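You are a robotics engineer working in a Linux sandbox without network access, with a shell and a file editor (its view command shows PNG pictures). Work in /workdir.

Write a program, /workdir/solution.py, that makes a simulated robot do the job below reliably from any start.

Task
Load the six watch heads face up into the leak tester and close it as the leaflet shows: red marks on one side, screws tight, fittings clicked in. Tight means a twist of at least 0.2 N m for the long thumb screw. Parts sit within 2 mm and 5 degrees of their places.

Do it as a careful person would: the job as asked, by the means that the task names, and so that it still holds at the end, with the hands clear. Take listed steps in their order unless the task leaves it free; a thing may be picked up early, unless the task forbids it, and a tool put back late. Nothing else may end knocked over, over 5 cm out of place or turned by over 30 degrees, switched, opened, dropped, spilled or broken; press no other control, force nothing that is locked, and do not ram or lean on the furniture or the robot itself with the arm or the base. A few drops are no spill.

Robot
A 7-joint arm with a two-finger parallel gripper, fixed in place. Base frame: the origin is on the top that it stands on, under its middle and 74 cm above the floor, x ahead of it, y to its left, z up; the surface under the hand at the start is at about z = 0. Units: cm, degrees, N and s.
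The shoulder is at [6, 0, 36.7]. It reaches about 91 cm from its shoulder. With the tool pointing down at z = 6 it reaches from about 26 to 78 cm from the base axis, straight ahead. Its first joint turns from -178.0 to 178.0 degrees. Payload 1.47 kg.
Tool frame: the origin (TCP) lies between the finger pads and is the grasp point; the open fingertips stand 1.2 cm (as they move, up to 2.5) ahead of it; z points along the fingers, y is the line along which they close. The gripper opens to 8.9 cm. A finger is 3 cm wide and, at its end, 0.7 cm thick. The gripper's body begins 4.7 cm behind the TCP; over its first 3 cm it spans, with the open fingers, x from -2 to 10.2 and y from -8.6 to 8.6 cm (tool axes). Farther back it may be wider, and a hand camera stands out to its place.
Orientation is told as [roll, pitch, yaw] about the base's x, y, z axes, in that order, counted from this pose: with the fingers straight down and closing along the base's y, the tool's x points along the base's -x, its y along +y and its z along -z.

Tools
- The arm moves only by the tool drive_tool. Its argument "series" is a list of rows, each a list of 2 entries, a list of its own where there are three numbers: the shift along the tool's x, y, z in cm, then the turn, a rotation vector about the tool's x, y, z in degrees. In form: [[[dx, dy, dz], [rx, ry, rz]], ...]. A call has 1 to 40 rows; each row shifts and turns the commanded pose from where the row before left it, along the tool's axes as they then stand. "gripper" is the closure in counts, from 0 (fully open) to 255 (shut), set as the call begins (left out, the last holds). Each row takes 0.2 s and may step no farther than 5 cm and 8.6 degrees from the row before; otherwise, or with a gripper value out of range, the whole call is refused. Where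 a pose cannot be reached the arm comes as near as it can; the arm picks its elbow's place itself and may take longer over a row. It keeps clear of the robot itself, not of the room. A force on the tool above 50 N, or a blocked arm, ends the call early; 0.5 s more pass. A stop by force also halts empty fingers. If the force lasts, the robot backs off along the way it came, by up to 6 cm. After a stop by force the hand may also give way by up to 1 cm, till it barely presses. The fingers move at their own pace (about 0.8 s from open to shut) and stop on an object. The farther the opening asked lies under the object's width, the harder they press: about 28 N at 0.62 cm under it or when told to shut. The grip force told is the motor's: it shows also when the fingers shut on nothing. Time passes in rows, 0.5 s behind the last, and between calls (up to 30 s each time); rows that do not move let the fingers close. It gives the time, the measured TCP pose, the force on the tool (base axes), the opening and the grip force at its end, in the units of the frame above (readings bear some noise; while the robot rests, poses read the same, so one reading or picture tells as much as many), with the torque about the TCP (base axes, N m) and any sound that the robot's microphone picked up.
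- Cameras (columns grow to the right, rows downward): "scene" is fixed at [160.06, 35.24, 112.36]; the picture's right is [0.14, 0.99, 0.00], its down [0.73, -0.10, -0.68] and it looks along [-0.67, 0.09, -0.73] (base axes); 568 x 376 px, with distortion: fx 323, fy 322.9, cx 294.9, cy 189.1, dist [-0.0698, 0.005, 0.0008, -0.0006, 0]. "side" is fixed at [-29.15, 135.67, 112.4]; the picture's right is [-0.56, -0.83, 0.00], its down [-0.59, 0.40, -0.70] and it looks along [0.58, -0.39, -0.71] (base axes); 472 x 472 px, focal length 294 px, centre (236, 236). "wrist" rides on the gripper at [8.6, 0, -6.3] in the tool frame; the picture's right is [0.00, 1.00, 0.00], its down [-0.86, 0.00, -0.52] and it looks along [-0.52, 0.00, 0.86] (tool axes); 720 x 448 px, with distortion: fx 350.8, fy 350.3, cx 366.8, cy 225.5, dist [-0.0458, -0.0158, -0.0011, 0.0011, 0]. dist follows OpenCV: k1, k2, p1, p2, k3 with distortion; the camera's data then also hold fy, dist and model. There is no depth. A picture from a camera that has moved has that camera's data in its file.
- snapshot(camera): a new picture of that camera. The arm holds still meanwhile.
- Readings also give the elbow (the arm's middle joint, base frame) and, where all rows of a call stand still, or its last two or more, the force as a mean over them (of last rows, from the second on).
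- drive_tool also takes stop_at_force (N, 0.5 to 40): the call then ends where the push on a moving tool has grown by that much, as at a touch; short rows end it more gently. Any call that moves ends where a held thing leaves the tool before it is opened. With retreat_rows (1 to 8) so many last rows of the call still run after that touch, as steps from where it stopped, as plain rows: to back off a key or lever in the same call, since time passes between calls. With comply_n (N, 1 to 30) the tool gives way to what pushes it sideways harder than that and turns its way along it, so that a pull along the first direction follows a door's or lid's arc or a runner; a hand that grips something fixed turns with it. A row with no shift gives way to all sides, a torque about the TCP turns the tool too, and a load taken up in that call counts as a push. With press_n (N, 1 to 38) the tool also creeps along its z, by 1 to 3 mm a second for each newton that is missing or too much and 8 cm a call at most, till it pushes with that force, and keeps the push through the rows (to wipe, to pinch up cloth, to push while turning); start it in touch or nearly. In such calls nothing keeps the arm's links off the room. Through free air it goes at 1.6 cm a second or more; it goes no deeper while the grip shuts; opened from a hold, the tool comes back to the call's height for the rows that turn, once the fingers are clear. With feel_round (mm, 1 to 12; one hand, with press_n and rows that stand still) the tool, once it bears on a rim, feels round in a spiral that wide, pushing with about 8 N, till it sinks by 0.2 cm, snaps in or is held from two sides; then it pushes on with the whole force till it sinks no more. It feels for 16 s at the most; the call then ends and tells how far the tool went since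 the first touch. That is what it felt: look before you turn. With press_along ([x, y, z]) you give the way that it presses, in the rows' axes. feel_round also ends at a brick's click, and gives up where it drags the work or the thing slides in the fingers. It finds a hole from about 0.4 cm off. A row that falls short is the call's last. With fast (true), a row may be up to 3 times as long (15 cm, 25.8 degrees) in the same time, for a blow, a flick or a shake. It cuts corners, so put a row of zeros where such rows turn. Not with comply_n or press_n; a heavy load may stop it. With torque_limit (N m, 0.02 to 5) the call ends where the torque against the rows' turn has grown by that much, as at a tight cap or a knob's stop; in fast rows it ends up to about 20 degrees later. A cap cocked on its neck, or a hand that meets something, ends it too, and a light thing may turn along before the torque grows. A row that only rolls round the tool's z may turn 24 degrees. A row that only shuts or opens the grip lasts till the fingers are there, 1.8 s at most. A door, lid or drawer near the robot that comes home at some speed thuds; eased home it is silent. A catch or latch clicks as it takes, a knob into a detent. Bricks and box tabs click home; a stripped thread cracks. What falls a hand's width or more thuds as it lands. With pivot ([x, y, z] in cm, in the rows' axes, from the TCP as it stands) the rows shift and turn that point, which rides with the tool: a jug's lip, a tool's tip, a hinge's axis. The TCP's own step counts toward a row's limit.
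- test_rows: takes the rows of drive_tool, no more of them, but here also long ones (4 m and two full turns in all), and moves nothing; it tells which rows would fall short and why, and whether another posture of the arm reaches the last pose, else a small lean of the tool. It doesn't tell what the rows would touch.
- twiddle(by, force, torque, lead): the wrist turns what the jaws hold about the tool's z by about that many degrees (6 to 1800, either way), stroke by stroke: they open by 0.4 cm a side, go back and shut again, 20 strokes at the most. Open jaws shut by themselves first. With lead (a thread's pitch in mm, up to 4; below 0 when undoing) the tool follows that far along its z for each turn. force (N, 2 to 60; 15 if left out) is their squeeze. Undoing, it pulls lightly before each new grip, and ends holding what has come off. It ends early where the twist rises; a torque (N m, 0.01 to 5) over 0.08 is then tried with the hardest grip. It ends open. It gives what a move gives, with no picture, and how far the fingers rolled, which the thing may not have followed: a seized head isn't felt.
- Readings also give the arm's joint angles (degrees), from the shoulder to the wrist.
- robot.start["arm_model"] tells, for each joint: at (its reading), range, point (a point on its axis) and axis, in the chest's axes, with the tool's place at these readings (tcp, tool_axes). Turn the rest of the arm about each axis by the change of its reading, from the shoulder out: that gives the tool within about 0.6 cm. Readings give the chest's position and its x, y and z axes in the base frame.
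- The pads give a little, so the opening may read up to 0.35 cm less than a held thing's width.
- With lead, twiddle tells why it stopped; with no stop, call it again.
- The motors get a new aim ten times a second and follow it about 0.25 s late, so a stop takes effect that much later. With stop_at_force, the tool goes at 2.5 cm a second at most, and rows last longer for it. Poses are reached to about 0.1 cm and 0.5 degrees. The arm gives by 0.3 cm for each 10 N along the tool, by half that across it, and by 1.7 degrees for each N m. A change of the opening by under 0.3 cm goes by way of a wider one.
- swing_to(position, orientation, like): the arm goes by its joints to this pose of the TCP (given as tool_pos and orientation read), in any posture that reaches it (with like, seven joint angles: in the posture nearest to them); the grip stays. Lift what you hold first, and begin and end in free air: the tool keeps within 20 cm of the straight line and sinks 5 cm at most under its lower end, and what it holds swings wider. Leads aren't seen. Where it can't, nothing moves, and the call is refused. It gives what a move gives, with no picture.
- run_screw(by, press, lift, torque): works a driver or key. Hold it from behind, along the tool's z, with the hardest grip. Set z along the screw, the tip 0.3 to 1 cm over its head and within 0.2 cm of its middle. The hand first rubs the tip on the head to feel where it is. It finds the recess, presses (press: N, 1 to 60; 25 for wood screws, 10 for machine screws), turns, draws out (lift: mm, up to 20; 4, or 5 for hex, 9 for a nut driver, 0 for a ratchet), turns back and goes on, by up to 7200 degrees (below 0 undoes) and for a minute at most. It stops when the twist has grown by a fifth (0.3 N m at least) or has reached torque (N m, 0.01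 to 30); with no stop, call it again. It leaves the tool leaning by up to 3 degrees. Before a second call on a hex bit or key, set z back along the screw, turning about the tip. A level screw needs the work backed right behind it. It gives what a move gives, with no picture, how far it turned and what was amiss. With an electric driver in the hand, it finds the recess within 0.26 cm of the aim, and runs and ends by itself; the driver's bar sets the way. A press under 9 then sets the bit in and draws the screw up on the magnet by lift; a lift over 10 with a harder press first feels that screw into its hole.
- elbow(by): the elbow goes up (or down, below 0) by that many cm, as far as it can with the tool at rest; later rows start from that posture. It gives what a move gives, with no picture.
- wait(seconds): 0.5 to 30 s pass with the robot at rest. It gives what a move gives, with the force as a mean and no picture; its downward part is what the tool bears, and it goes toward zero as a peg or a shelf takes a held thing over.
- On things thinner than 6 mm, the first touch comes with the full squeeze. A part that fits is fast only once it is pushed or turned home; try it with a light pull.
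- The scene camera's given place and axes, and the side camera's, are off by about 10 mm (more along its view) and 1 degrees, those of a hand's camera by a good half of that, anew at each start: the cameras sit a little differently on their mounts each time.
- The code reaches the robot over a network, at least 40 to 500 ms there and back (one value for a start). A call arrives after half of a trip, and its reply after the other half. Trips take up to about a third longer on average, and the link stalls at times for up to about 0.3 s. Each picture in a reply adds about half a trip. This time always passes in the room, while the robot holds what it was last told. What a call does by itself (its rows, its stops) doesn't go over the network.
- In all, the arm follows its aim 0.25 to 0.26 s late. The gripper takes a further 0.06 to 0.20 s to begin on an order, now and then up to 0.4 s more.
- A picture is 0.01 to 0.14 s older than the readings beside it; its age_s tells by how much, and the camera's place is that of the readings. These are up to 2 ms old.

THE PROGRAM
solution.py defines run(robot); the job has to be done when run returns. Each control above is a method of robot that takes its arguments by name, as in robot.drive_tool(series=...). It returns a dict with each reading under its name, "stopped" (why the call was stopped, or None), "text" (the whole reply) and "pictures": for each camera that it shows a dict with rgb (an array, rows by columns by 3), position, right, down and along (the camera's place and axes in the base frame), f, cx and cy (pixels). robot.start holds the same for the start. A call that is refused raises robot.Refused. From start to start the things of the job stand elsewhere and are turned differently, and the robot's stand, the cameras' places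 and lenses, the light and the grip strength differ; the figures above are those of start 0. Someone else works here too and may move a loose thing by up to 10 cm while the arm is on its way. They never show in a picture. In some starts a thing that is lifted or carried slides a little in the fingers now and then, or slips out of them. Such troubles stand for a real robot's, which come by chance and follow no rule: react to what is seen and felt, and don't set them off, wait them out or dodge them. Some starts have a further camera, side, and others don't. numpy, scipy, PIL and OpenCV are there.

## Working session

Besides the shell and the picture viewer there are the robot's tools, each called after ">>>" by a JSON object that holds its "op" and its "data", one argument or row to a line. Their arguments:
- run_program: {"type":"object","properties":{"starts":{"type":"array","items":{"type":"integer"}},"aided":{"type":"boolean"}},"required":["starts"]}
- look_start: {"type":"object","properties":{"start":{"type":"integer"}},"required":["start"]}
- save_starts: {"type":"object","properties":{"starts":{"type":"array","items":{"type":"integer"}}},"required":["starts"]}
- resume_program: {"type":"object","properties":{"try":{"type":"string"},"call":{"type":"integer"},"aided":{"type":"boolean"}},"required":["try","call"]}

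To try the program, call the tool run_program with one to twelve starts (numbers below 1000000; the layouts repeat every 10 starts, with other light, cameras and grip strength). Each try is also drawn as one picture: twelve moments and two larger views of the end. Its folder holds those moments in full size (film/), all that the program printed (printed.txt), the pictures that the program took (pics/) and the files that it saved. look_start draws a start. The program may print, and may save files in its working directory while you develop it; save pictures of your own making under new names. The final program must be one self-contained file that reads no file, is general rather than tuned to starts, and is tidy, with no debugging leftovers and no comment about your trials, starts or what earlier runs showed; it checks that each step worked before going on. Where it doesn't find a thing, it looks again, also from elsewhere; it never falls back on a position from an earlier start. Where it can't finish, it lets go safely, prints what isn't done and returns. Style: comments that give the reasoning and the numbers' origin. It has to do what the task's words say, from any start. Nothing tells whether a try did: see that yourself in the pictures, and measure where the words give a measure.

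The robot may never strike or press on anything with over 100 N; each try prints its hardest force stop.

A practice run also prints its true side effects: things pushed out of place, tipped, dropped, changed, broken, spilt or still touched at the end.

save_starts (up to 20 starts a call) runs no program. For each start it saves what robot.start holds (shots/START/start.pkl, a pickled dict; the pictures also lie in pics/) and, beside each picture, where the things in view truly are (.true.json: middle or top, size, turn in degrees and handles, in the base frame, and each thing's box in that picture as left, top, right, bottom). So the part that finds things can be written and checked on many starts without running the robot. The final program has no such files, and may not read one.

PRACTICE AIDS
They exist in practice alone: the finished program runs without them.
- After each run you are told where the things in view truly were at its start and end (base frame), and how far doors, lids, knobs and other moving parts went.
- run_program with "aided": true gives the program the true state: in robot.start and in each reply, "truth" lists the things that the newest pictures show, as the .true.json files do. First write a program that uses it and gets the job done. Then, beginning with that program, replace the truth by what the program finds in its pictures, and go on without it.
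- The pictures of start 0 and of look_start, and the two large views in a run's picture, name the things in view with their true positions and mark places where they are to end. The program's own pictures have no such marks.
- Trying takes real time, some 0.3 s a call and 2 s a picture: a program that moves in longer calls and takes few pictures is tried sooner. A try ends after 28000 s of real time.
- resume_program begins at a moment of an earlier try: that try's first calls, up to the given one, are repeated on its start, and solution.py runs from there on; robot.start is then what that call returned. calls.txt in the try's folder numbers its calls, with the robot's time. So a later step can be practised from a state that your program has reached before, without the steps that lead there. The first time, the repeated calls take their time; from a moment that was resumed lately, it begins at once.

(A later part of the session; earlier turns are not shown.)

```bash
cd /workdir && cat src/p3_parts.py src/p4_arm.py
```

```text
# ----------------------------------------------------------------------------------------
# The parts. Their sizes were measured from close pictures, to about 0.2 mm.
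# ----------------------------------------------------------------------------------------

TRAY = 0.6                                      # the trays' top
FLOOR = 1.2                                     # the top of the tester's base plate
CORNERS = [(5.4, 5.4), (-5.4, -5.4), (5.4, -5.4), (-5.4, 5.4)]      # screws, crosswise
BUSH_TOP = 2.35                                 # the threaded bushes that take the screws
POCKETS = [on_circle(2.87, angle, 0.3) for angle in (90, 210, 330)]  # in a rack's frame
RACK_STEP = 1.8                                 # a rack's hub carries the next rack this high
TUBE_HEIGHT = 5.0
LID_UNDER, LID_TOP = 0.6, 1.6                   # the lid's plate, over its spigot's end


class Kind:
    """What is known of one kind of part.
    rest: the height of its foot in the tray. solids: (x, y, radius, top) cylinders round it.
    rings: (height over its foot, [(radius, mix)]) by which it is searched for.
    marks: points whose `mark_mix` is highest at the right yaw, which repeats by `period`."""

    def __init__(self, name, number, rest, outline, rings, solids, marks=(), mark_mix=None,
                 period=None):
        self.name, self.number, self.rest, self.outline = name, number, rest, outline
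        self.rings, self.solids = rings, solids
        self.marks, self.mark_mix, self.period = np.array(marks), mark_mix, period
        self.freedoms = LEVEL + (SPIN if period else [])
        self.bare = outline                     # its outline when it hangs in the hand
        self.body = None                        # the same from any side, if it can tumble


def plug():
    """The brass stub with which each fitting begins."""
    outline = Outline().rim(np.zeros(3), 0.35, BRASS, NEAR, 16)
    return outline.flank(0.37, 0, 0.9, BRASS).solid(0, 0, 0.37, 0, 0.9)


def base_kind():
    """Its frame has the red mark on the -x side, as the lid's has."""
    outline = Outline().box((0, 0, FLOOR), 7.45, 7.45, BLUE, FAR)
    outline.box((-6.85, 0, FLOOR), 0.43, 2.2, RED, count=8)
    outline.rim((0, 0, 1.78), 5.68, LIGHT, NEAR, 90).rim((0, 0, FLOOR), 5.68, LIGHT, FAR, 90)
    outline.rim((0, 0, 1.78), 6.07, -LIGHT, FAR, 90).rim((0, 0, FLOOR), 6.07, -LIGHT, NEAR, 90)
    for x, y in CORNERS:
        outline.rim((x, y, BUSH_TOP), 0.76, -BLUE, FAR, 20).solid(x, y, 0.76, FLOOR, BUSH_TOP)
    marks = [(-6.85, y, FLOOR) for y in np.linspace(-2.2, 2.2, 9)]
    solids = [(0, 0, 7.5, FLOOR)] + [(x, y, radius, top) for x, y in CORNERS
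                                     for radius, top in ((0.8, BUSH_TOP), (2.4, FLOOR))]
    return Kind("tester base", 1, 0, outline, (1.5, [(5.6, LIGHT), (6.15, -LIGHT)]),
                solids, marks, RED, 360)


def rack_kind():
    """Its three-cornered socket is turned like the base's peg at the same yaw."""
    outline = Outline().rim((0, 0, 0.3), 5.04, CREAM, count=120).solid(0, 0, 0.8, 0.3, 2.2)
    marks = []
    for pocket in POCKETS:
        outline.rim(pocket, 1.99, LIGHT, FAR)   # the shaded inner wall of a pocket
        marks += [pocket + on_circle(2.04, angle, 0.1) for angle in range(0, 360, 12)]
    return Kind("watch rack", 2, TRAY, outline, (0.3, [(5.04, CREAM)]),
                [(0, 0, 5.05, 0.3), (0, 0, 0.8, 2.4)], marks, -LIGHT, 120)


def head_kind():
    """The orange ring shows only on the face."""
    outline = Outline().rim((0, 0, 1.03), 1.69, RED).rim((0, 0, 1.03), 1.455, -RED)
    kind = Kind("watch head", 6, 1.05, outline.post(1.925, 0.1, 0.89, -LIGHT),
                (1.03, [(1.75, RED), (1.4, -RED)]), [(0, 0, 1.95, 1.05)])
    kind.body = outline
    return kind


def tube_kind():
    outline = Outline().rim((0, 0, 0), 5.2, -SMOKY, FAR, 120).rim((0, 0, 0), 5.6, SMOKY, NEAR, 120)
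    outline.rim((0, 0, TUBE_HEIGHT), 5.6, SMOKY, FAR, 120)
    outline.rim((0, 0, TUBE_HEIGHT), 5.2, -SMOKY, NEAR, 120)
    outline.flank(5.6, 0, TUBE_HEIGHT, SMOKY)
    return Kind("chamber tube", 1, TRAY, outline, (TUBE_HEIGHT, [(5.6, SMOKY)]),
                [(0, 0, 5.6, TUBE_HEIGHT)])


def lid_kind():
    outline = Outline().box((0, 0, LID_TOP), 6.59, 6.59, BLUE, FAR, 30)
    outline.box((0, 0, LID_UNDER), 6.59, 6.59, BLUE, NEAR, 30)
    outline.box((-6.0, 0, LID_TOP), 0.45, 2.2, RED, count=8)
    outline.rim((0, 0, 3.2), 1.61, -BLUE, FAR).solid(0, 0, 1.6, LID_TOP, 3.2)
    for x, y in CORNERS:
        outline.rim((x, y, LID_TOP), 0.35, -BLUE, count=12)
    for x in (-4, 4):
        outline.rim((x, 0, LID_TOP), 1.29, -BLUE, count=30).solid(x, 0, 0.76, LID_TOP, 2.6)
    marks = [(-6.0, y, LID_TOP) for y in np.linspace(-2.2, 2.2, 9)]
    solids = [(0, 0, 7.0, LID_TOP), (0, 0, 1.6, 3.2), (-4, 0, 0.8, 2.6), (4, 0, 0.8, 2.6)]
    solids += [(0.88 * x, 0.88 * y, 2.6, LID_TOP) for x, y in CORNERS]
    return Kind("lid", 1, TRAY, outline, (3.2, [(1.61, -BLUE)]), solids, marks, RED, 360)


def screw_kind():
    """From the side, the gleam along the steel shank shows better than the shank's edges."""
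    outline, bare, body = [Outline().post(1.26, 6.0, 7.0, -LIGHT) for _ in range(3)]
    kind = Kind("thumb screw", 4, 0.8, outline, (6.8, [(1.3, -LIGHT)]), [(0, 0, 1.3, 7.1)])
    kind.bare = bare.flank(0.29, 0, 4.5, ANY).rim((0, 0, 0), 0.29, ANY, NEAR, 24)
    kind.body = body.post(0.28, 0, 1.4, -LIGHT, 12).flank(0.1, 1.4, 5.4, LIGHT)
    kind.body.solid(0, 0, 0.6, 5.5, 6.0)
    return kind


def pump_kind():
    outline, bare = [Outline().rim((0, 0, 1.2), 0.98, ANY, NEAR).flank(1.0, 1.2, 6.3, ANY)
                     .solid(0, 0, 1.18, 7.1, 7.6) for _ in range(2)]
    outline.rim((0, 0, 7.58), 1.18, -LIGHT, FAR)
    kind = Kind("hand pump", 1, 0.8, outline, (7.5, [(1.2, -LIGHT)]), [(0, 0, 1.2, 7.9)])
    kind.bare = bare                            # in the hand its cap is black on black
    kind.body = plug().post(0.97, 1.1, 6.3, -LIGHT, 36).post(1.18, 7.2, 7.75, -LIGHT, 36)
    return kind


def valve_kind():
    outline = Outline().post(0.855, 1.56, 2.86, DEEP_RED)
    kind = Kind("bleed valve", 1, 0.8, outline, (2.6, [(0.9, RED)]), [(0, 0, 0.9, 2.9)])
    kind.body = plug().post(0.62, 0.9, 1.56, BRASS, 16).post(0.855, 1.56, 2.86, DEEP_RED)
    return kind


def gauge_kind():
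    """The needle's hub counts as much as the dial's edge, which a gleaming bezel can hide."""
    outline, body = [part.rim((0, 0, 3.18), 1.905, LIGHT).rim((0, 0, 3.18), 0.155, -LIGHT)
                     for part in (Outline(), plug())]
    kind = Kind("pressure gauge", 1, 0.8, outline, (3.18, [(1.95, LIGHT)]), [(0, 0, 2.1, 3.2)])
    kind.body = body.post(0.65, 0.9, 1.5, BRASS, 32).post(2.05, 1.7, 3.1, ANY)
    return kind


BASE, RACK, HEAD, TUBE, LID = base_kind(), rack_kind(), head_kind(), tube_kind(), lid_kind()
SCREW, PUMP, VALVE, GAUGE = screw_kind(), pump_kind(), valve_kind(), gauge_kind()
KINDS = (RACK, HEAD, TUBE, LID, SCREW, PUMP, VALVE, GAUGE)


def best_yaw(kind, place, views):
    """The yaw, to 2 degrees, at which a part's marks show best."""
    yaws = np.arange(0, kind.period, 2.0)
    points = np.array([carry(upright(place, yaw), kind.marks) for yaw in yaws])
    score = np.zeros(len(yaws))
    for view in views:
        pixels = view.project(points)
        shows = view.sample(pixels, view.free()) == 255
        if shows.any():
            tone = view.sample(pixels) @ kind.mark_mix
            score += np.sum((tone - np.median(tone[shows])) * shows, axis=1)
    return yaws[np.argmax(score)]


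def search(kind, views, reaches=(6, 3, 2)):
    """Fits of the kind's outline at its likeliest places in the views, the best first."""
    height, rings = kind.rings
    fits = []
    for place in ring_places(views, kind.rest + height, rings, kind.number + 4):
        place = place - UP * height
        frame = upright(place, best_yaw(kind, place, views) if kind.period else 0)
        fits.append(Fit(kind.outline, frame, views, kind.freedoms, reaches))
    return sorted(fits, key=lambda fit: -fit.score)


def search_fallen(kind, views):
    """The same for a part that may lie aslant, on the table or on anything up to the lid."""
    height, rings = kind.rings
    freedoms = kind.freedoms + HEIGHT + LEAN
    fits = []
    for view, rest in itertools.product(views, np.arange(0, 8, 1.5)):
        for place in ring_places([view], rest + height, rings, kind.number + 2):
            place = place - UP * height
            frame = upright(place, best_yaw(kind, place, [view]) if kind.period else 0)
            fit = Fit(kind.outline, frame, [view], freedoms, (10, 6, 3, 2))
            if fit.score > 0.3:
                fits.append(Fit(kind.outline, fit.frame, views, freedoms, (15, 10, 6, 3, 2)))
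    return fits


def fit_tumbled(kind, frame, views, reaches, blockers):
    """Fits a small part whichever way it lies, and also turned end for end."""
    middle = kind.body.middle()
    fits = []
    for start in (frame, frame @ pose(2 * middle * UP, turn((0, 180, 0)))):
        swivels = [swivel(start[:3, k], 10, -middle * start[:3, 2]) for k in (0, 1)]
        fits.append(Fit(kind.body, start, views, LEVEL + HEIGHT + swivels, reaches, blockers))
    fit = max(fits, key=lambda fit: fit.evidence)
    toward = np.degrees(np.arctan2(fit.frame[1, 2], fit.frame[0, 2]))
    fit.frame = leaning(fit.frame[:3, 3], toward, lean_of(fit.frame), 0)
    return fit


def search_tumbled(kind, views, place, blockers):
    """Fits of a small part that lies near a place: on the table, in the tester or on its lid.
    From one attitude to the next, the part's ends move by 0.7 cm at most."""
    middle = kind.body.middle()
    step = 10 if middle > 2 else 20
    attitudes = [(toward, lean) for lean in range(0, 181, step) for toward in
                 np.linspace(0, 360, int(360 / step * np.sin(np.radians(lean))) + 2)[1:]]
    fits = []
    for view, height in itertools.product(views, (1, 4, 8)):
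        frames = [leaning(np.r_[place[:2], height], *attitude, middle) for attitude in attitudes]
        for frame in likely_poses(kind.body, frames, view, kind.number + 4):
            fit = fit_tumbled(kind, frame, [view], (6, 3, 2), blockers)
            if fit.score > 0.3:
                fits.append(fit_tumbled(kind, fit.frame, views, (15, 10, 6, 3, 2), blockers))
    return fits


# ----------------------------------------------------------------------------------------
# The arm
# ----------------------------------------------------------------------------------------

SHOULDER = np.array([6.0, 0.0, 36.7])
HIGH = 36.0                                     # a height that clears the leaflet with any load
STILL = [[0, 0, 0], [0, 0, 0]]                  # a row that lets 0.2 s pass


def hand_pose(place, yaw, pitch=0.0):
    """A tool pose with the fingers closing level. Pitch raises the camera's side."""
    return pose(place, tool_axes([0, pitch, yaw]))


def azimuth(place):
    return np.degrees(np.arctan2(place[1] - SHOULDER[1], place[0] - SHOULDER[0]))


def polar(tool):
    """Azimuth, radius, height, roll, pitch and heading. At heading 0 the camera is on the far
    side and the last joint in the middle of its range."""
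    place = tool[:3, 3]
    roll, pitch, yaw = orientation_of(tool)
    return np.array([azimuth(place), np.linalg.norm((place - SHOULDER)[:2]), place[2],
                     roll, pitch, wrap(yaw - azimuth(place) - 180)])


def from_polar(values):
    angle, radius, height, roll, pitch, heading = values
    return pose(SHOULDER * (1, 1, 0) + on_circle(radius, angle, height),
                tool_axes([roll, pitch, angle + 180 + heading]))


def arc(start, goal, pace=4.0):
    """Poses from start to goal round the first joint, so that the wrist never winds up."""
    first, change = polar(start), polar(goal) - polar(start)
    change[0] = wrap(change[0])
    length = np.hypot(np.linalg.norm(change[1:3]),
                      np.radians(change[0]) * (first[1] + max(change[1], 0)))
    angle = np.linalg.norm([change[3], change[4], change[0] + change[5]])
    count = int(max(length / pace, angle / 8)) + 1
    return [from_polar(first + change * k / count) for k in range(1, count + 1)]


def line(start, goal, pace=4.0):
    shift, vector = goal[:3, 3] - start[:3, 3], turn_vector(goal[:3, :3] @ start[:3, :3].T)
    count = int(max(np.linalg.norm(shift) / pace, np.linalg.norm(vector) / 8)) + 1
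    return [nudged(start, np.r_[shift, vector] * k / count) for k in range(1, count + 1)]


class Posture:
    """How the arm stands for a tool pose, with its elbow up. By the arm's model the wrist's axes
    meet 24.7 cm behind the TCP and 7.6 cm to the side, the links are 29.8 and 35.1 cm long, and
    the forearm rolls about an axis that is 12.75 degrees steeper than its link."""

    def __init__(self, tool):
        along = tool[:3, 2]
        flange = tool[:3, 3] - 24.7 * along - SHOULDER
        hinge = np.array([-flange[1], flange[0], 0])
        for _ in range(3):                      # wrist and roll depend on each other
            x, y, z = wrist = flange - 7.6 * unit(np.cross(along, hinge))
            stretch, outward = np.linalg.norm(wrist), np.array([x, y, 0]) / np.hypot(x, y)
            cosine = (stretch ** 2 + 35.1 ** 2 - 29.8 ** 2) / (2 * stretch * 35.1)
            slope = np.arcsin(z / stretch) - np.arccos(min(cosine, 1)) - np.radians(12.75)
            sideways = np.array([-outward[1], outward[0], 0])
            under = outward * np.sin(slope) - UP * np.cos(slope)
            # A wrist that is straight, or bent back, has only some 8 degrees of sideways lean.
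            roll = np.arctan2(along @ sideways, max(along @ under, 0) + 0.1)
            hinge = sideways * np.cos(roll) - under * np.sin(roll)
        self.wrist, self.stretch, self.roll = SHOULDER + wrist, stretch, abs(np.degrees(roll))
        # The elbow's limits keep the stretch between 13.4 and 64.9 cm. The roll uses up some of
        # the last joint's +-175 degrees, and a low wrist must stay off the robot's plinth.
        heading = wrap(yaw_of(tool) - azimuth(tool[:3, 3]) - 180)
        self.possible = (14.0 < stretch < 63.6 and self.roll < min(55, 150 - abs(heading))
                         and (self.wrist[2] > 20 or np.hypot(*self.wrist[:2]) > 24))


def in_reach(tool):
    return Posture(tool).possible


class Arm:
    """`tool` is the measured pose. `aim` is the commanded one, from which rows count."""

    def __init__(self, robot):
        self.robot = robot
        self.sounds = []
        self._read(robot.start)
        self.aim = self.tool

    def _read(self, reply):
        self.reply = reply
        self.tool = pose(reply["tool_pos"], tool_axes(reply["orientation"]))
        self.width = reply["grip_width"]
        self.force = np.array(reply["ft_force"])
        self.joints = reply["joint angles"]
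        self.sounds += re.findall("[a-z]+", str(reply.get("heard") or ""))

    def call(self, name, **arguments):
        """A control that moves the tool in a way of its own."""
        self._read(getattr(self.robot, name)(**arguments))
        self.aim = self.tool

    def miss(self):
        """How far the tool is from its aim, with 4 degrees counting as 1 cm."""
        miss = inverse(self.aim) @ self.tool
        return max(np.linalg.norm(miss[:3, 3]), np.linalg.norm(turn_vector(miss[:3, :3])) / 4)

    def take_bearings(self):
        """Each stop leaves the commanded pose a little off the one kept here. In free air the
        tool is within 0.1 cm and 0.5 degrees of it, so a larger miss is that drift."""
        if self.miss() > 0.17:
            self.aim = self.tool

    def follow(self, poses, rest=0, **options):
        """Drives through the poses and rests for some rows. False if it did not get there."""
        steps = [inverse(a) @ b for a, b in zip([self.aim] + poses, poses)]
        rows = [[step[:3, 3].tolist(), turn_vector(step[:3, :3]).tolist()] for step in steps]
        rows += [STILL] * rest
        start, self.aim = self.aim, (poses or [self.aim])[-1]
        for first in range(0, len(rows), 40):
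            self._read(self.robot.drive_tool(series=rows[first:first + 40], **options))
            stop = self.reply["stopped"] or ""
            if "as far along" in stop:          # a touch leaves the aim on the rows' line
                way = self.aim[:3, 3] - start[:3, 3]
                share = (self.aim[:3, 3] - self.tool[:3, 3]) @ way / (way @ way + 1e-9)
                self.aim = shifted(self.aim, -share * way)
                return False
            if stop or "out of reach" in self.reply["text"]:
                self.aim = self.tool
                return False
        if self.miss() > 0.5:                   # near its limits the arm lags
            self._read(self.robot.drive_tool(series=[STILL] * 3))
        return self.miss() < 0.8

    def move(self, goal, pace=4.0, **options):
        return self.follow(line(self.aim, goal, pace), **options)

    def rise(self, by, **options):
        return self.move(raised(self.aim, by), **options)

    def fingers(self, width):
        """Sets the opening, which falls by 0.0357 cm a count from 9 cm. 0 grips."""
        counts = 255 if width == 0 else int(np.clip((9.0 - width) / 0.0357, 0, 255))
        self.follow([], rest=1, gripper=counts)

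    def swing(self, goal):
        """Goes to the goal by the joints, with the elbow over the line to the hand and the wrist
        unwound, where every joint has room. False if there is no such way."""
        angle, _, _, _, _, heading = polar(goal)
        try:
            self.call("swing_to", position=goal[:3, 3].tolist(),
                      orientation=orientation_of(goal).tolist(),
                      like=[float(angle), 0, 0, 120, 0, 40, float(-heading)])
        except self.robot.Refused:
            return False
        if not self.reply["stopped"]:
            self.aim = goal
        return not self.reply["stopped"]

    def steer(self, goal):
        """The joints stick by 1 mm or so, and each small move shakes them loose, so the miss
        that is measured is made up for in small moves."""
        self.move(goal, 0.5)
        for _ in range(3):
            miss = (goal[:3, 3] - self.tool[:3, 3]) * (1, 1, 0)
            if np.linalg.norm(miss) < 0.06:
                break
            self.move(shifted(self.aim, 0.6 * miss))

    def straighten(self):
        """The elbow drifts sideways as the hand turns, and in the end into a joint's limit.
        Raising it as far as it goes brings it back over the line to the hand."""
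        if abs(self.joints[2]) > 15:
            self._read(self.robot.elbow(by=20))

    def twisted(self):
        """Passing a singular posture can turn the shoulder or the wrist right over."""
        return max(abs(self.joints[2]), abs(self.joints[4])) > 90

    def climb(self):
        self.rise(max(HIGH - self.aim[2, 3], 0))

    def untwist(self, goal):
        """Swings into a plain posture over the goal. That can take the hand far off its line,
        so it is done at a height that clears the leaflet."""
        self.climb()
        options = (raised(goal, HIGH - goal[2, 3]),
                   from_polar([azimuth(self.aim[:3, 3]), 44, HIGH, 0, 0, 0]))
        return any(map(self.swing, filter(in_reach, options)))

    def unwind(self):
        """Rolls the last joint back to the middle of its range."""
        count = int(abs(self.joints[6]) / 8) + 1
        self.follow([self.aim @ upright((0, 0, 0), -self.joints[6] * k / count)
                     for k in range(1, count + 1)])


class Grip:
    """How a kind of part is held. width: between the pads. low: the fingers' lowest corner over
    the part's foot. play: how much wider the fingers open. draw: the lift that frees it from
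    its holder. offset: the held wall's distance from the part's middle. A small part is held
    `waist` cm from its foot once it has tumbled, and is laid down leaning by `lie` degrees."""

    def __init__(self, width, low, play, draw, offset=0.0, waist=None, lie=None):
        self.width, self.low, self.play, self.draw = width, low, play, draw
        self.offset, self.waist, self.lie = offset, waist, lie

    def tool(self, frame, yaw, pitch, side=1):
        """The tool's pose on a part. A pitched finger holds the part close to its low corner,
        so that little of its depth is lost."""
        edge = -np.clip(pitch / 12, -1, 1) * (self.low < 3)
        height = self.low + (FINGER_HALF - abs(edge)) * np.sin(np.radians(abs(pitch)))
        tool = frame @ hand_pose(UP * height, yaw, pitch)
        return tool @ pose([-edge, side * self.offset, -fingertip(self.width)])

    def rise(self, lean):
        """How high the middle of the waist, which is about 1 cm long, stands over its support."""
        return self.width / 2 * np.sin(np.radians(lean)) + 0.5 * abs(np.cos(np.radians(lean)))

    def support(self, frame):
        """The height of what the part rests on."""
        if self.waist and tumbled(frame):
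            return carry(frame, UP * self.waist)[2] - self.rise(lean_of(frame))
        return frame[2, 3]

    def tool_across(self, frame, yaw, pitch):
        """The tool's pose on a tumbled part. The pads reach up to 0.5 cm past the waist's middle,
        and have it as far from their low corner as leaves that 0.2 cm over the support."""
        depth, angle = self.rise(lean_of(frame)) - 0.2, np.radians(abs(pitch))
        bite = min(0.5, 0.7 * depth)
        inset = min((depth - bite * np.cos(angle)) / (np.sin(angle) + 1e-6), FINGER_HALF)
        tool = hand_pose(carry(frame, UP * self.waist), yaw, pitch)
        return tool @ pose([np.sign(pitch) * (FINGER_HALF - inset), 0,
                            bite - fingertip(self.width)])


GRIPS = {RACK: Grip(1.6, 0.68, 1.2, 1.5),
         TUBE: Grip(0.6, 3.5, 1.2, 1.5, offset=5.29),
         LID: Grip(3.2, 1.8, 1.2, 1.5),
         HEAD: Grip(3.9, 0.33, 0.7, 1.5, waist=0.5, lie=30),
         SCREW: Grip(2.55, 5.6, 1.2, 7.0, waist=6.5, lie=81),
         PUMP: Grip(2.0, 2.3, 1.5, 2.0, waist=3.8, lie=88),
         VALVE: Grip(1.75, 1.4, 1.2, 2.0, waist=2.3, lie=88),
         GAUGE: Grip(4.1, 1.6, 1.0, 2.0, waist=2.5, lie=48)}
```

```bash
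cd /workdir && cat src/p5_bench.py
```

```text
# ----------------------------------------------------------------------------------------
# The bench: what stands where, and how the hand gets about
# ----------------------------------------------------------------------------------------

# A true fit scores 0.6 and more unless it is in glare. A false one reaches 0.4 in a search of
# the whole bench, but only 0.25 at one given place.
SURE, LIKELY = 0.5, 0.4


class Part:
    def __init__(self, kind, frame):
        self.kind, self.frame = kind, frame
        self.fitted = False                     # it sits in the tester
        self.shunned = []                       # grasps that did not work where it is now

    @property
    def tumbled(self):
        return self.kind.body is not None and tumbled(self.frame)

    def solids(self, frame=None):
        """Rows of (x, y, radius, low, top) in the base frame."""
        frame = self.frame if frame is None else frame
        return [(*carry(frame, (x, y, 0))[:2], radius, frame[2, 3], frame[2, 3] + top)
                for x, y, radius, top in self.kind.solids]


def gaps(points, solids):
    """For each point, about how far it is from the nearest solid."""
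    x, y, radius, _, top = np.array(solids).T
    sideways = np.hypot(points[:, :1] - x, points[:, 1:2] - y) - radius
    return np.maximum(sideways, points[:, 2:] - top).min(axis=1)


def room(tool, points, solids):
    """The gaps at these tool-frame points, and at the wrist's housing, a ball of 6.5 cm."""
    wrist = Posture(tool).wrist[None]
    return np.r_[gaps(carry(tool, points), solids), gaps(wrist, solids) - 6.5]


def view_pose(target, distance, heading, pitch):
    """The tool pose that has the target in the middle of the picture."""
    tool = hand_pose(target, azimuth(target) + 180 + heading, pitch)
    return shifted(tool, target - carry(tool @ CAMERA, (0, 0, distance)))


class Bench:
    def __init__(self, robot):
        self.arm = Arm(robot)
        self.mount = np.eye(4)
        self.base = None
        self.parts = []
        self.stands = []                        # solids of the leaflet's and the screws' stands
        self.clearings = []
        self.unknown = 9.0                      # how high things not yet found may reach
        self.held = None                        # the part in the hand
        self.in_hand = None                     # its frame in the tool's

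    def held_frame(self):
        return self.arm.tool @ self.in_hand

    def standing(self, without=None):
        return [solid for part in [self.base] + self.parts
                if part is not without and part is not self.held for solid in part.solids()]

    def solids(self, without=None, floor=np.inf):
        """All that the hand must keep off. Beside a part that lies on the bare table, the
        fingers may go below the trays' top, down to its `floor`."""
        return [(0, 0, 500, 0, min(self.unknown, floor))] + self.stands + self.standing(without)

    def blockers(self, without=None):
        """All that may hide a part from the camera."""
        return self.standing(without) + (self.held.solids(self.held_frame()) if self.held else [])

    def route(self, goal):
        """Up, over and down to the goal, as low as leaves 1.5 cm to spare."""
        start, points = self.arm.aim, hand_points(self.arm.width)
        if self.held:
            ends = [(x, y, 0) + on_circle(radius * share, angle, z)
                    for x, y, radius, top in self.held.kind.solids
                    for share in (0.5, 1) for angle in range(0, 360, 15) for z in (0, top)]
            points = np.vstack([points, carry(self.in_hand, ends)])
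        solids = self.solids()
        for height in np.arange(min(start[2, 3], goal[2, 3], HIGH), HIGH + 1, 1.0):
            first, last = [raised(end, max(height - end[2, 3], 0)) for end in (start, goal)]
            if all(room(tool, points, solids).min() > 1.5
                   for tool in [first] + arc(first, last, 1.5)):
                break
        return line(start, first) + arc(first, last) + line(last, goal)

    def travel(self, goal):
        """Goes to the goal; a second time from a fresh posture if the arm does not get there,
        or ends so twisted that it may not get on."""
        arm = self.arm
        for fresh in (arm.twisted(), True):
            if fresh:
                note("UNTWIST", arm.joints)
                arm.untwist(goal)
            arm.take_bearings()
            way = self.route(goal)
            arrived = arm.follow(way, rest=1)
            if self.held:
                self.check_held(way)
            if arrived:
                arm.straighten()
                arm.take_bearings()
                if fresh or self.held or not arm.twisted():
                    return
        raise Trouble("the hand was stopped on its way")

    def check_held(self, way=()):
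        """If the part has left the fingers, it fell somewhere along the way so far, and well
        before the end: that shows only once the fingers have shut."""
        if self.arm.width > GRIPS[self.held.kind].width - 0.4:
            return
        here = self.arm.tool
        way = list(way) or [here]
        way = way[:np.argmin([apart(tool, here) for tool in way]) + 1]
        places = [carry(tool @ self.in_hand, (0, 0, 0)) * (1, 1, 0) for tool in way[::4]]
        note("SLIP", self.held.kind.name, places)
        raise Lost(self.held, places)

    def look(self):
        picture = self.arm.robot.snapshot(camera="wrist")["pictures"]["wrist"]
        return View(picture, self.arm.width, self.mount)

    def look_from(self, tool):
        self.travel(tool)
        return self.look()

    def views_of(self, target, distance):
        """Two views of a place from different sides, as far as the hand gets there."""
        views = []
        for side in (1, -1):
            options = [view_pose(target, distance + more, side * heading, pitch)
                       for more in (0, 6) for heading in (35, 70, 15, 110)
                       for pitch in (15, 25, 5, 35, -5, 45, -15)]
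            for tool in filter(in_reach, options):
                if room(tool, hand_points(self.arm.width), self.solids()).min() > 2:
                    views.append(self.look_from(tool))
                    break
        return views

    def glimpse(self, angle):
        """Looks straight down from well over the leaflet. Gives the best fit of the base, if
        any, and the view. The fit's height is left free for the camera's unknown mount."""
        arm, tool = self.arm, from_polar([angle, 44, HIGH, 0, 25, 0])
        arm.climb()
        if not arm.swing(tool):
            arm.follow(arc(arm.aim, tool), rest=1)
        view = self.look()
        fits = [Fit(BASE.outline, fit.frame, [view], BASE.freedoms + HEIGHT)
                for fit in search(BASE, [view], (10, 6, 3, 2))]
        note("glimpse", *fits[:2])
        return max(fits, key=lambda fit: fit.score, default=None), view

    def find_base(self):
        """Turns farther and farther from where the hand began, first to the side where watch
        heads show. At the picture's side a finger may hide the red mark, so the base is looked
        at once more from straight above, where a true fit scores 0.85 and a false one 0.35."""
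        self.arm.fingers(9)
        first, side = azimuth(self.arm.aim[:3, 3]), 0
        for offset in (0, 20, 45, 70, -20, -45, -70):
            fit, view = self.glimpse(first + side * offset)
            if not side:
                heads = [head.frame for head in search(HEAD, [view]) if head.score > SURE]
                side = np.copysign(1, wrap(azimuth(heads[0][:3, 3]) - first) if heads else -first)
            if fit and fit.score > 0.3:
                fit, view = self.glimpse(azimuth(fit.frame[:3, 3]))
                if fit and fit.score > 0.6 and self.calibrate(fit.frame, view):
                    return
        raise Trouble("the tester's base is nowhere to be seen")

    def calibrate(self, frame, first_view):
        """Fits the camera's mount and the base together. The mount is off by up to 1.2 cm, and
        only views that differ in heading and pitch tell that from an error in the place."""
        frame = raised(frame, -frame[2, 3])
        self.base = Part(BASE, frame)
        # The leaflet is 42 cm long. It begins 18 cm to the base's +y and leans back to 27 cm high.
        self.stands = [(*carry(frame, (x, y, 0))[:2], 9, 0, top) for x in range(-18, 19, 6)
                       for y, top in ((27, 12), (32, 20), (37, 27))]
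        centre = frame[:3, 3] + UP * FLOOR
        views = [first_view] + [
            self.look_from(view_pose(centre, *where))
            for where in ((25, 60, 20), (24, 125, 0), (22, 0, 0), (24, -125, 0), (22, -60, 10))]
        fit = Fit(BASE.outline, frame, views, BASE.freedoms, (30, 20, 12, 6, 3, 2, 2),
                  calibrate=True)
        note("calibrated", fit)
        self.base.frame = fit.frame
        if fit.match < 0.7:
            self.mount[:] = np.eye(4)
        return fit.match >= 0.7

    def on_bench(self, fit):
        """Whether a fit lies within 10 cm of the trays, and so is no drawing on the leaflet."""
        x, y, _ = carry(inverse(self.base.frame), fit.frame[:3, 3])
        return abs(x) < 50 and -28 < y < 19

    def survey(self):
        """Finds the parts in the trays, which lie at the base's two ends."""
        views = [view for x in (25, -25)
                 for view in self.views_of(carry(self.base.frame, (x, -2, 0)), 33)]
        for kind in KINDS:
            fits = [fit for fit in search(kind, views) if fit.score > SURE and self.on_bench(fit)]
            note("survey", kind.name, *[fit.score for fit in fits])
            self.parts += [Part(kind, fit.frame) for fit in fits[:kind.number]]
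        for kind in KINDS:
            while len(self.of_kind(kind)) < kind.number:
                self.parts.append(Part(kind, self.hunt(kind)))
        self.stands += [(*part.frame[:2, 3], 0.8, 0, 6.8) for part in self.of_kind(SCREW)]
        self.unknown = TRAY
        # Flat places to lay a part down: the table in front of the tester, between the trays,
        # and where the large parts stood, once they are gone.
        self.clearings = [carry(self.base.frame, (x, -14, 0)) for x in (-4, 0, 4)]
        self.clearings += [part.frame[:3, 3] for part in self.parts if not part.kind.body]

    def of_kind(self, kind):
        return [part for part in self.parts if part.kind is kind]

    def hunt(self, kind, places=(), lost=None):
        """The frame of a part that is lost or not yet known. It is looked for at these places
        first, then all over the bench."""
        others = [part.frame for part in self.of_kind(kind) if part is not lost]

        def possible(fit, taken):
            """Collars and pads look like small parts, but their evidence stays under 40."""
            lowest = min(GRIPS[kind].support(fit.frame), fit.frame[2, 3])
            return (self.on_bench(fit) and -0.7 < lowest < 10
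                    and (fit.evidence > 40 or not kind.body)
                    and all(np.linalg.norm((fit.frame - frame)[:3, 3]) > 1.5 for frame in taken))

        around = [carry(self.base.frame, (x, y, 0)) for y in (-2, -14) for x in (25, -25, 0)]
        for place, distance in [(place, 28) for place in places] + [(p, 33) for p in around]:
            views = self.views_of(place, distance)
            fits = search_fallen(kind, views)
            if kind.body:
                fits = [fit for fit in fits if not tumbled(fit.frame)]
                fits += search_tumbled(kind, views, place, self.blockers(lost))
            fits.sort(key=lambda fit: -fit.evidence)
            note("hunt", kind.name, place, *[fit for fit in fits if fit.score > LIKELY and possible(fit, others)][:3])
            tried = []                          # a closer look tells look-alikes from the part
            for fit in fits:
                if len(tried) < 2 and fit.score > LIKELY and possible(fit, others + tried):
                    tried.append(fit.frame)
                    closer = self.views_of(carry(fit.frame, UP * kind.rings[0] / 2), 22)
                    fit = self.measure(kind, fit.frame, closer or views, lost)
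                    if fit.score > SURE and possible(fit, others):
                        return fit.frame
        raise Trouble(f"a {kind.name} is nowhere to be seen")

    def measure(self, kind, frame, views, part):
        """Fits a part with all its freedoms. A flat part can lie aslant on a rim; a slim one
        stands or topples, so that a small lean of it is the fit's error."""
        freedoms, blockers = kind.freedoms + HEIGHT, self.blockers(part)
        if kind.body and tumbled(frame):
            frame = fit_tumbled(kind, frame, views, (10, 6, 3), blockers).frame
            fit = fit_tumbled(kind, frame, views, (3, 2), blockers)
            note("tumbled", fit)
            return fit
        for reaches in ((10, 6, 3), (3, 2)):
            fit = Fit(kind.outline, frame, views, freedoms + LEAN, reaches, blockers)
            frame = fit.frame
        note("closer", fit)
        if lean_of(frame) < (1.5 if kind in (RACK, HEAD, LID) else 10):
            middle = carry(frame, UP * kind.rings[0])
            frame = upright(middle - UP * kind.rings[0], yaw_of(frame))
            fit = Fit(kind.outline, frame, views, freedoms, (3, 2), blockers)
        return fit

    def refit(self, part, view, freedoms=None):
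        """The part's frame, if it shows near where it was or is hidden; otherwise None. The
        wider search is for a tray that has been nudged."""
        outline, usual = part.kind.outline, part.kind.freedoms
        if part.tumbled:
            outline, usual = part.kind.body, LEVEL + SPIN
        fits = []
        for reaches in ((6, 3, 2), (16, 10, 6, 3, 2)):
            fits.append(Fit(outline, part.frame, [view], freedoms or usual, reaches,
                            self.blockers(part)))
            note("spot", part.kind.name, fits[-1], fits[-1].frame[:3, 3] - part.frame[:3, 3])
            if fits[0].count < 25:
                return part.frame
            if fits[-1].match > 0.6:
                break
        best = max(fits, key=lambda fit: fit.match)
        return best.frame if best.match > LIKELY else None

    def spot(self, part, view, freedoms=None):
        """Brings a part's place up to date; False if it is gone."""
        frame = self.refit(part, view, freedoms)
        if frame is not None:
            part.frame = frame
        return frame is not None
```

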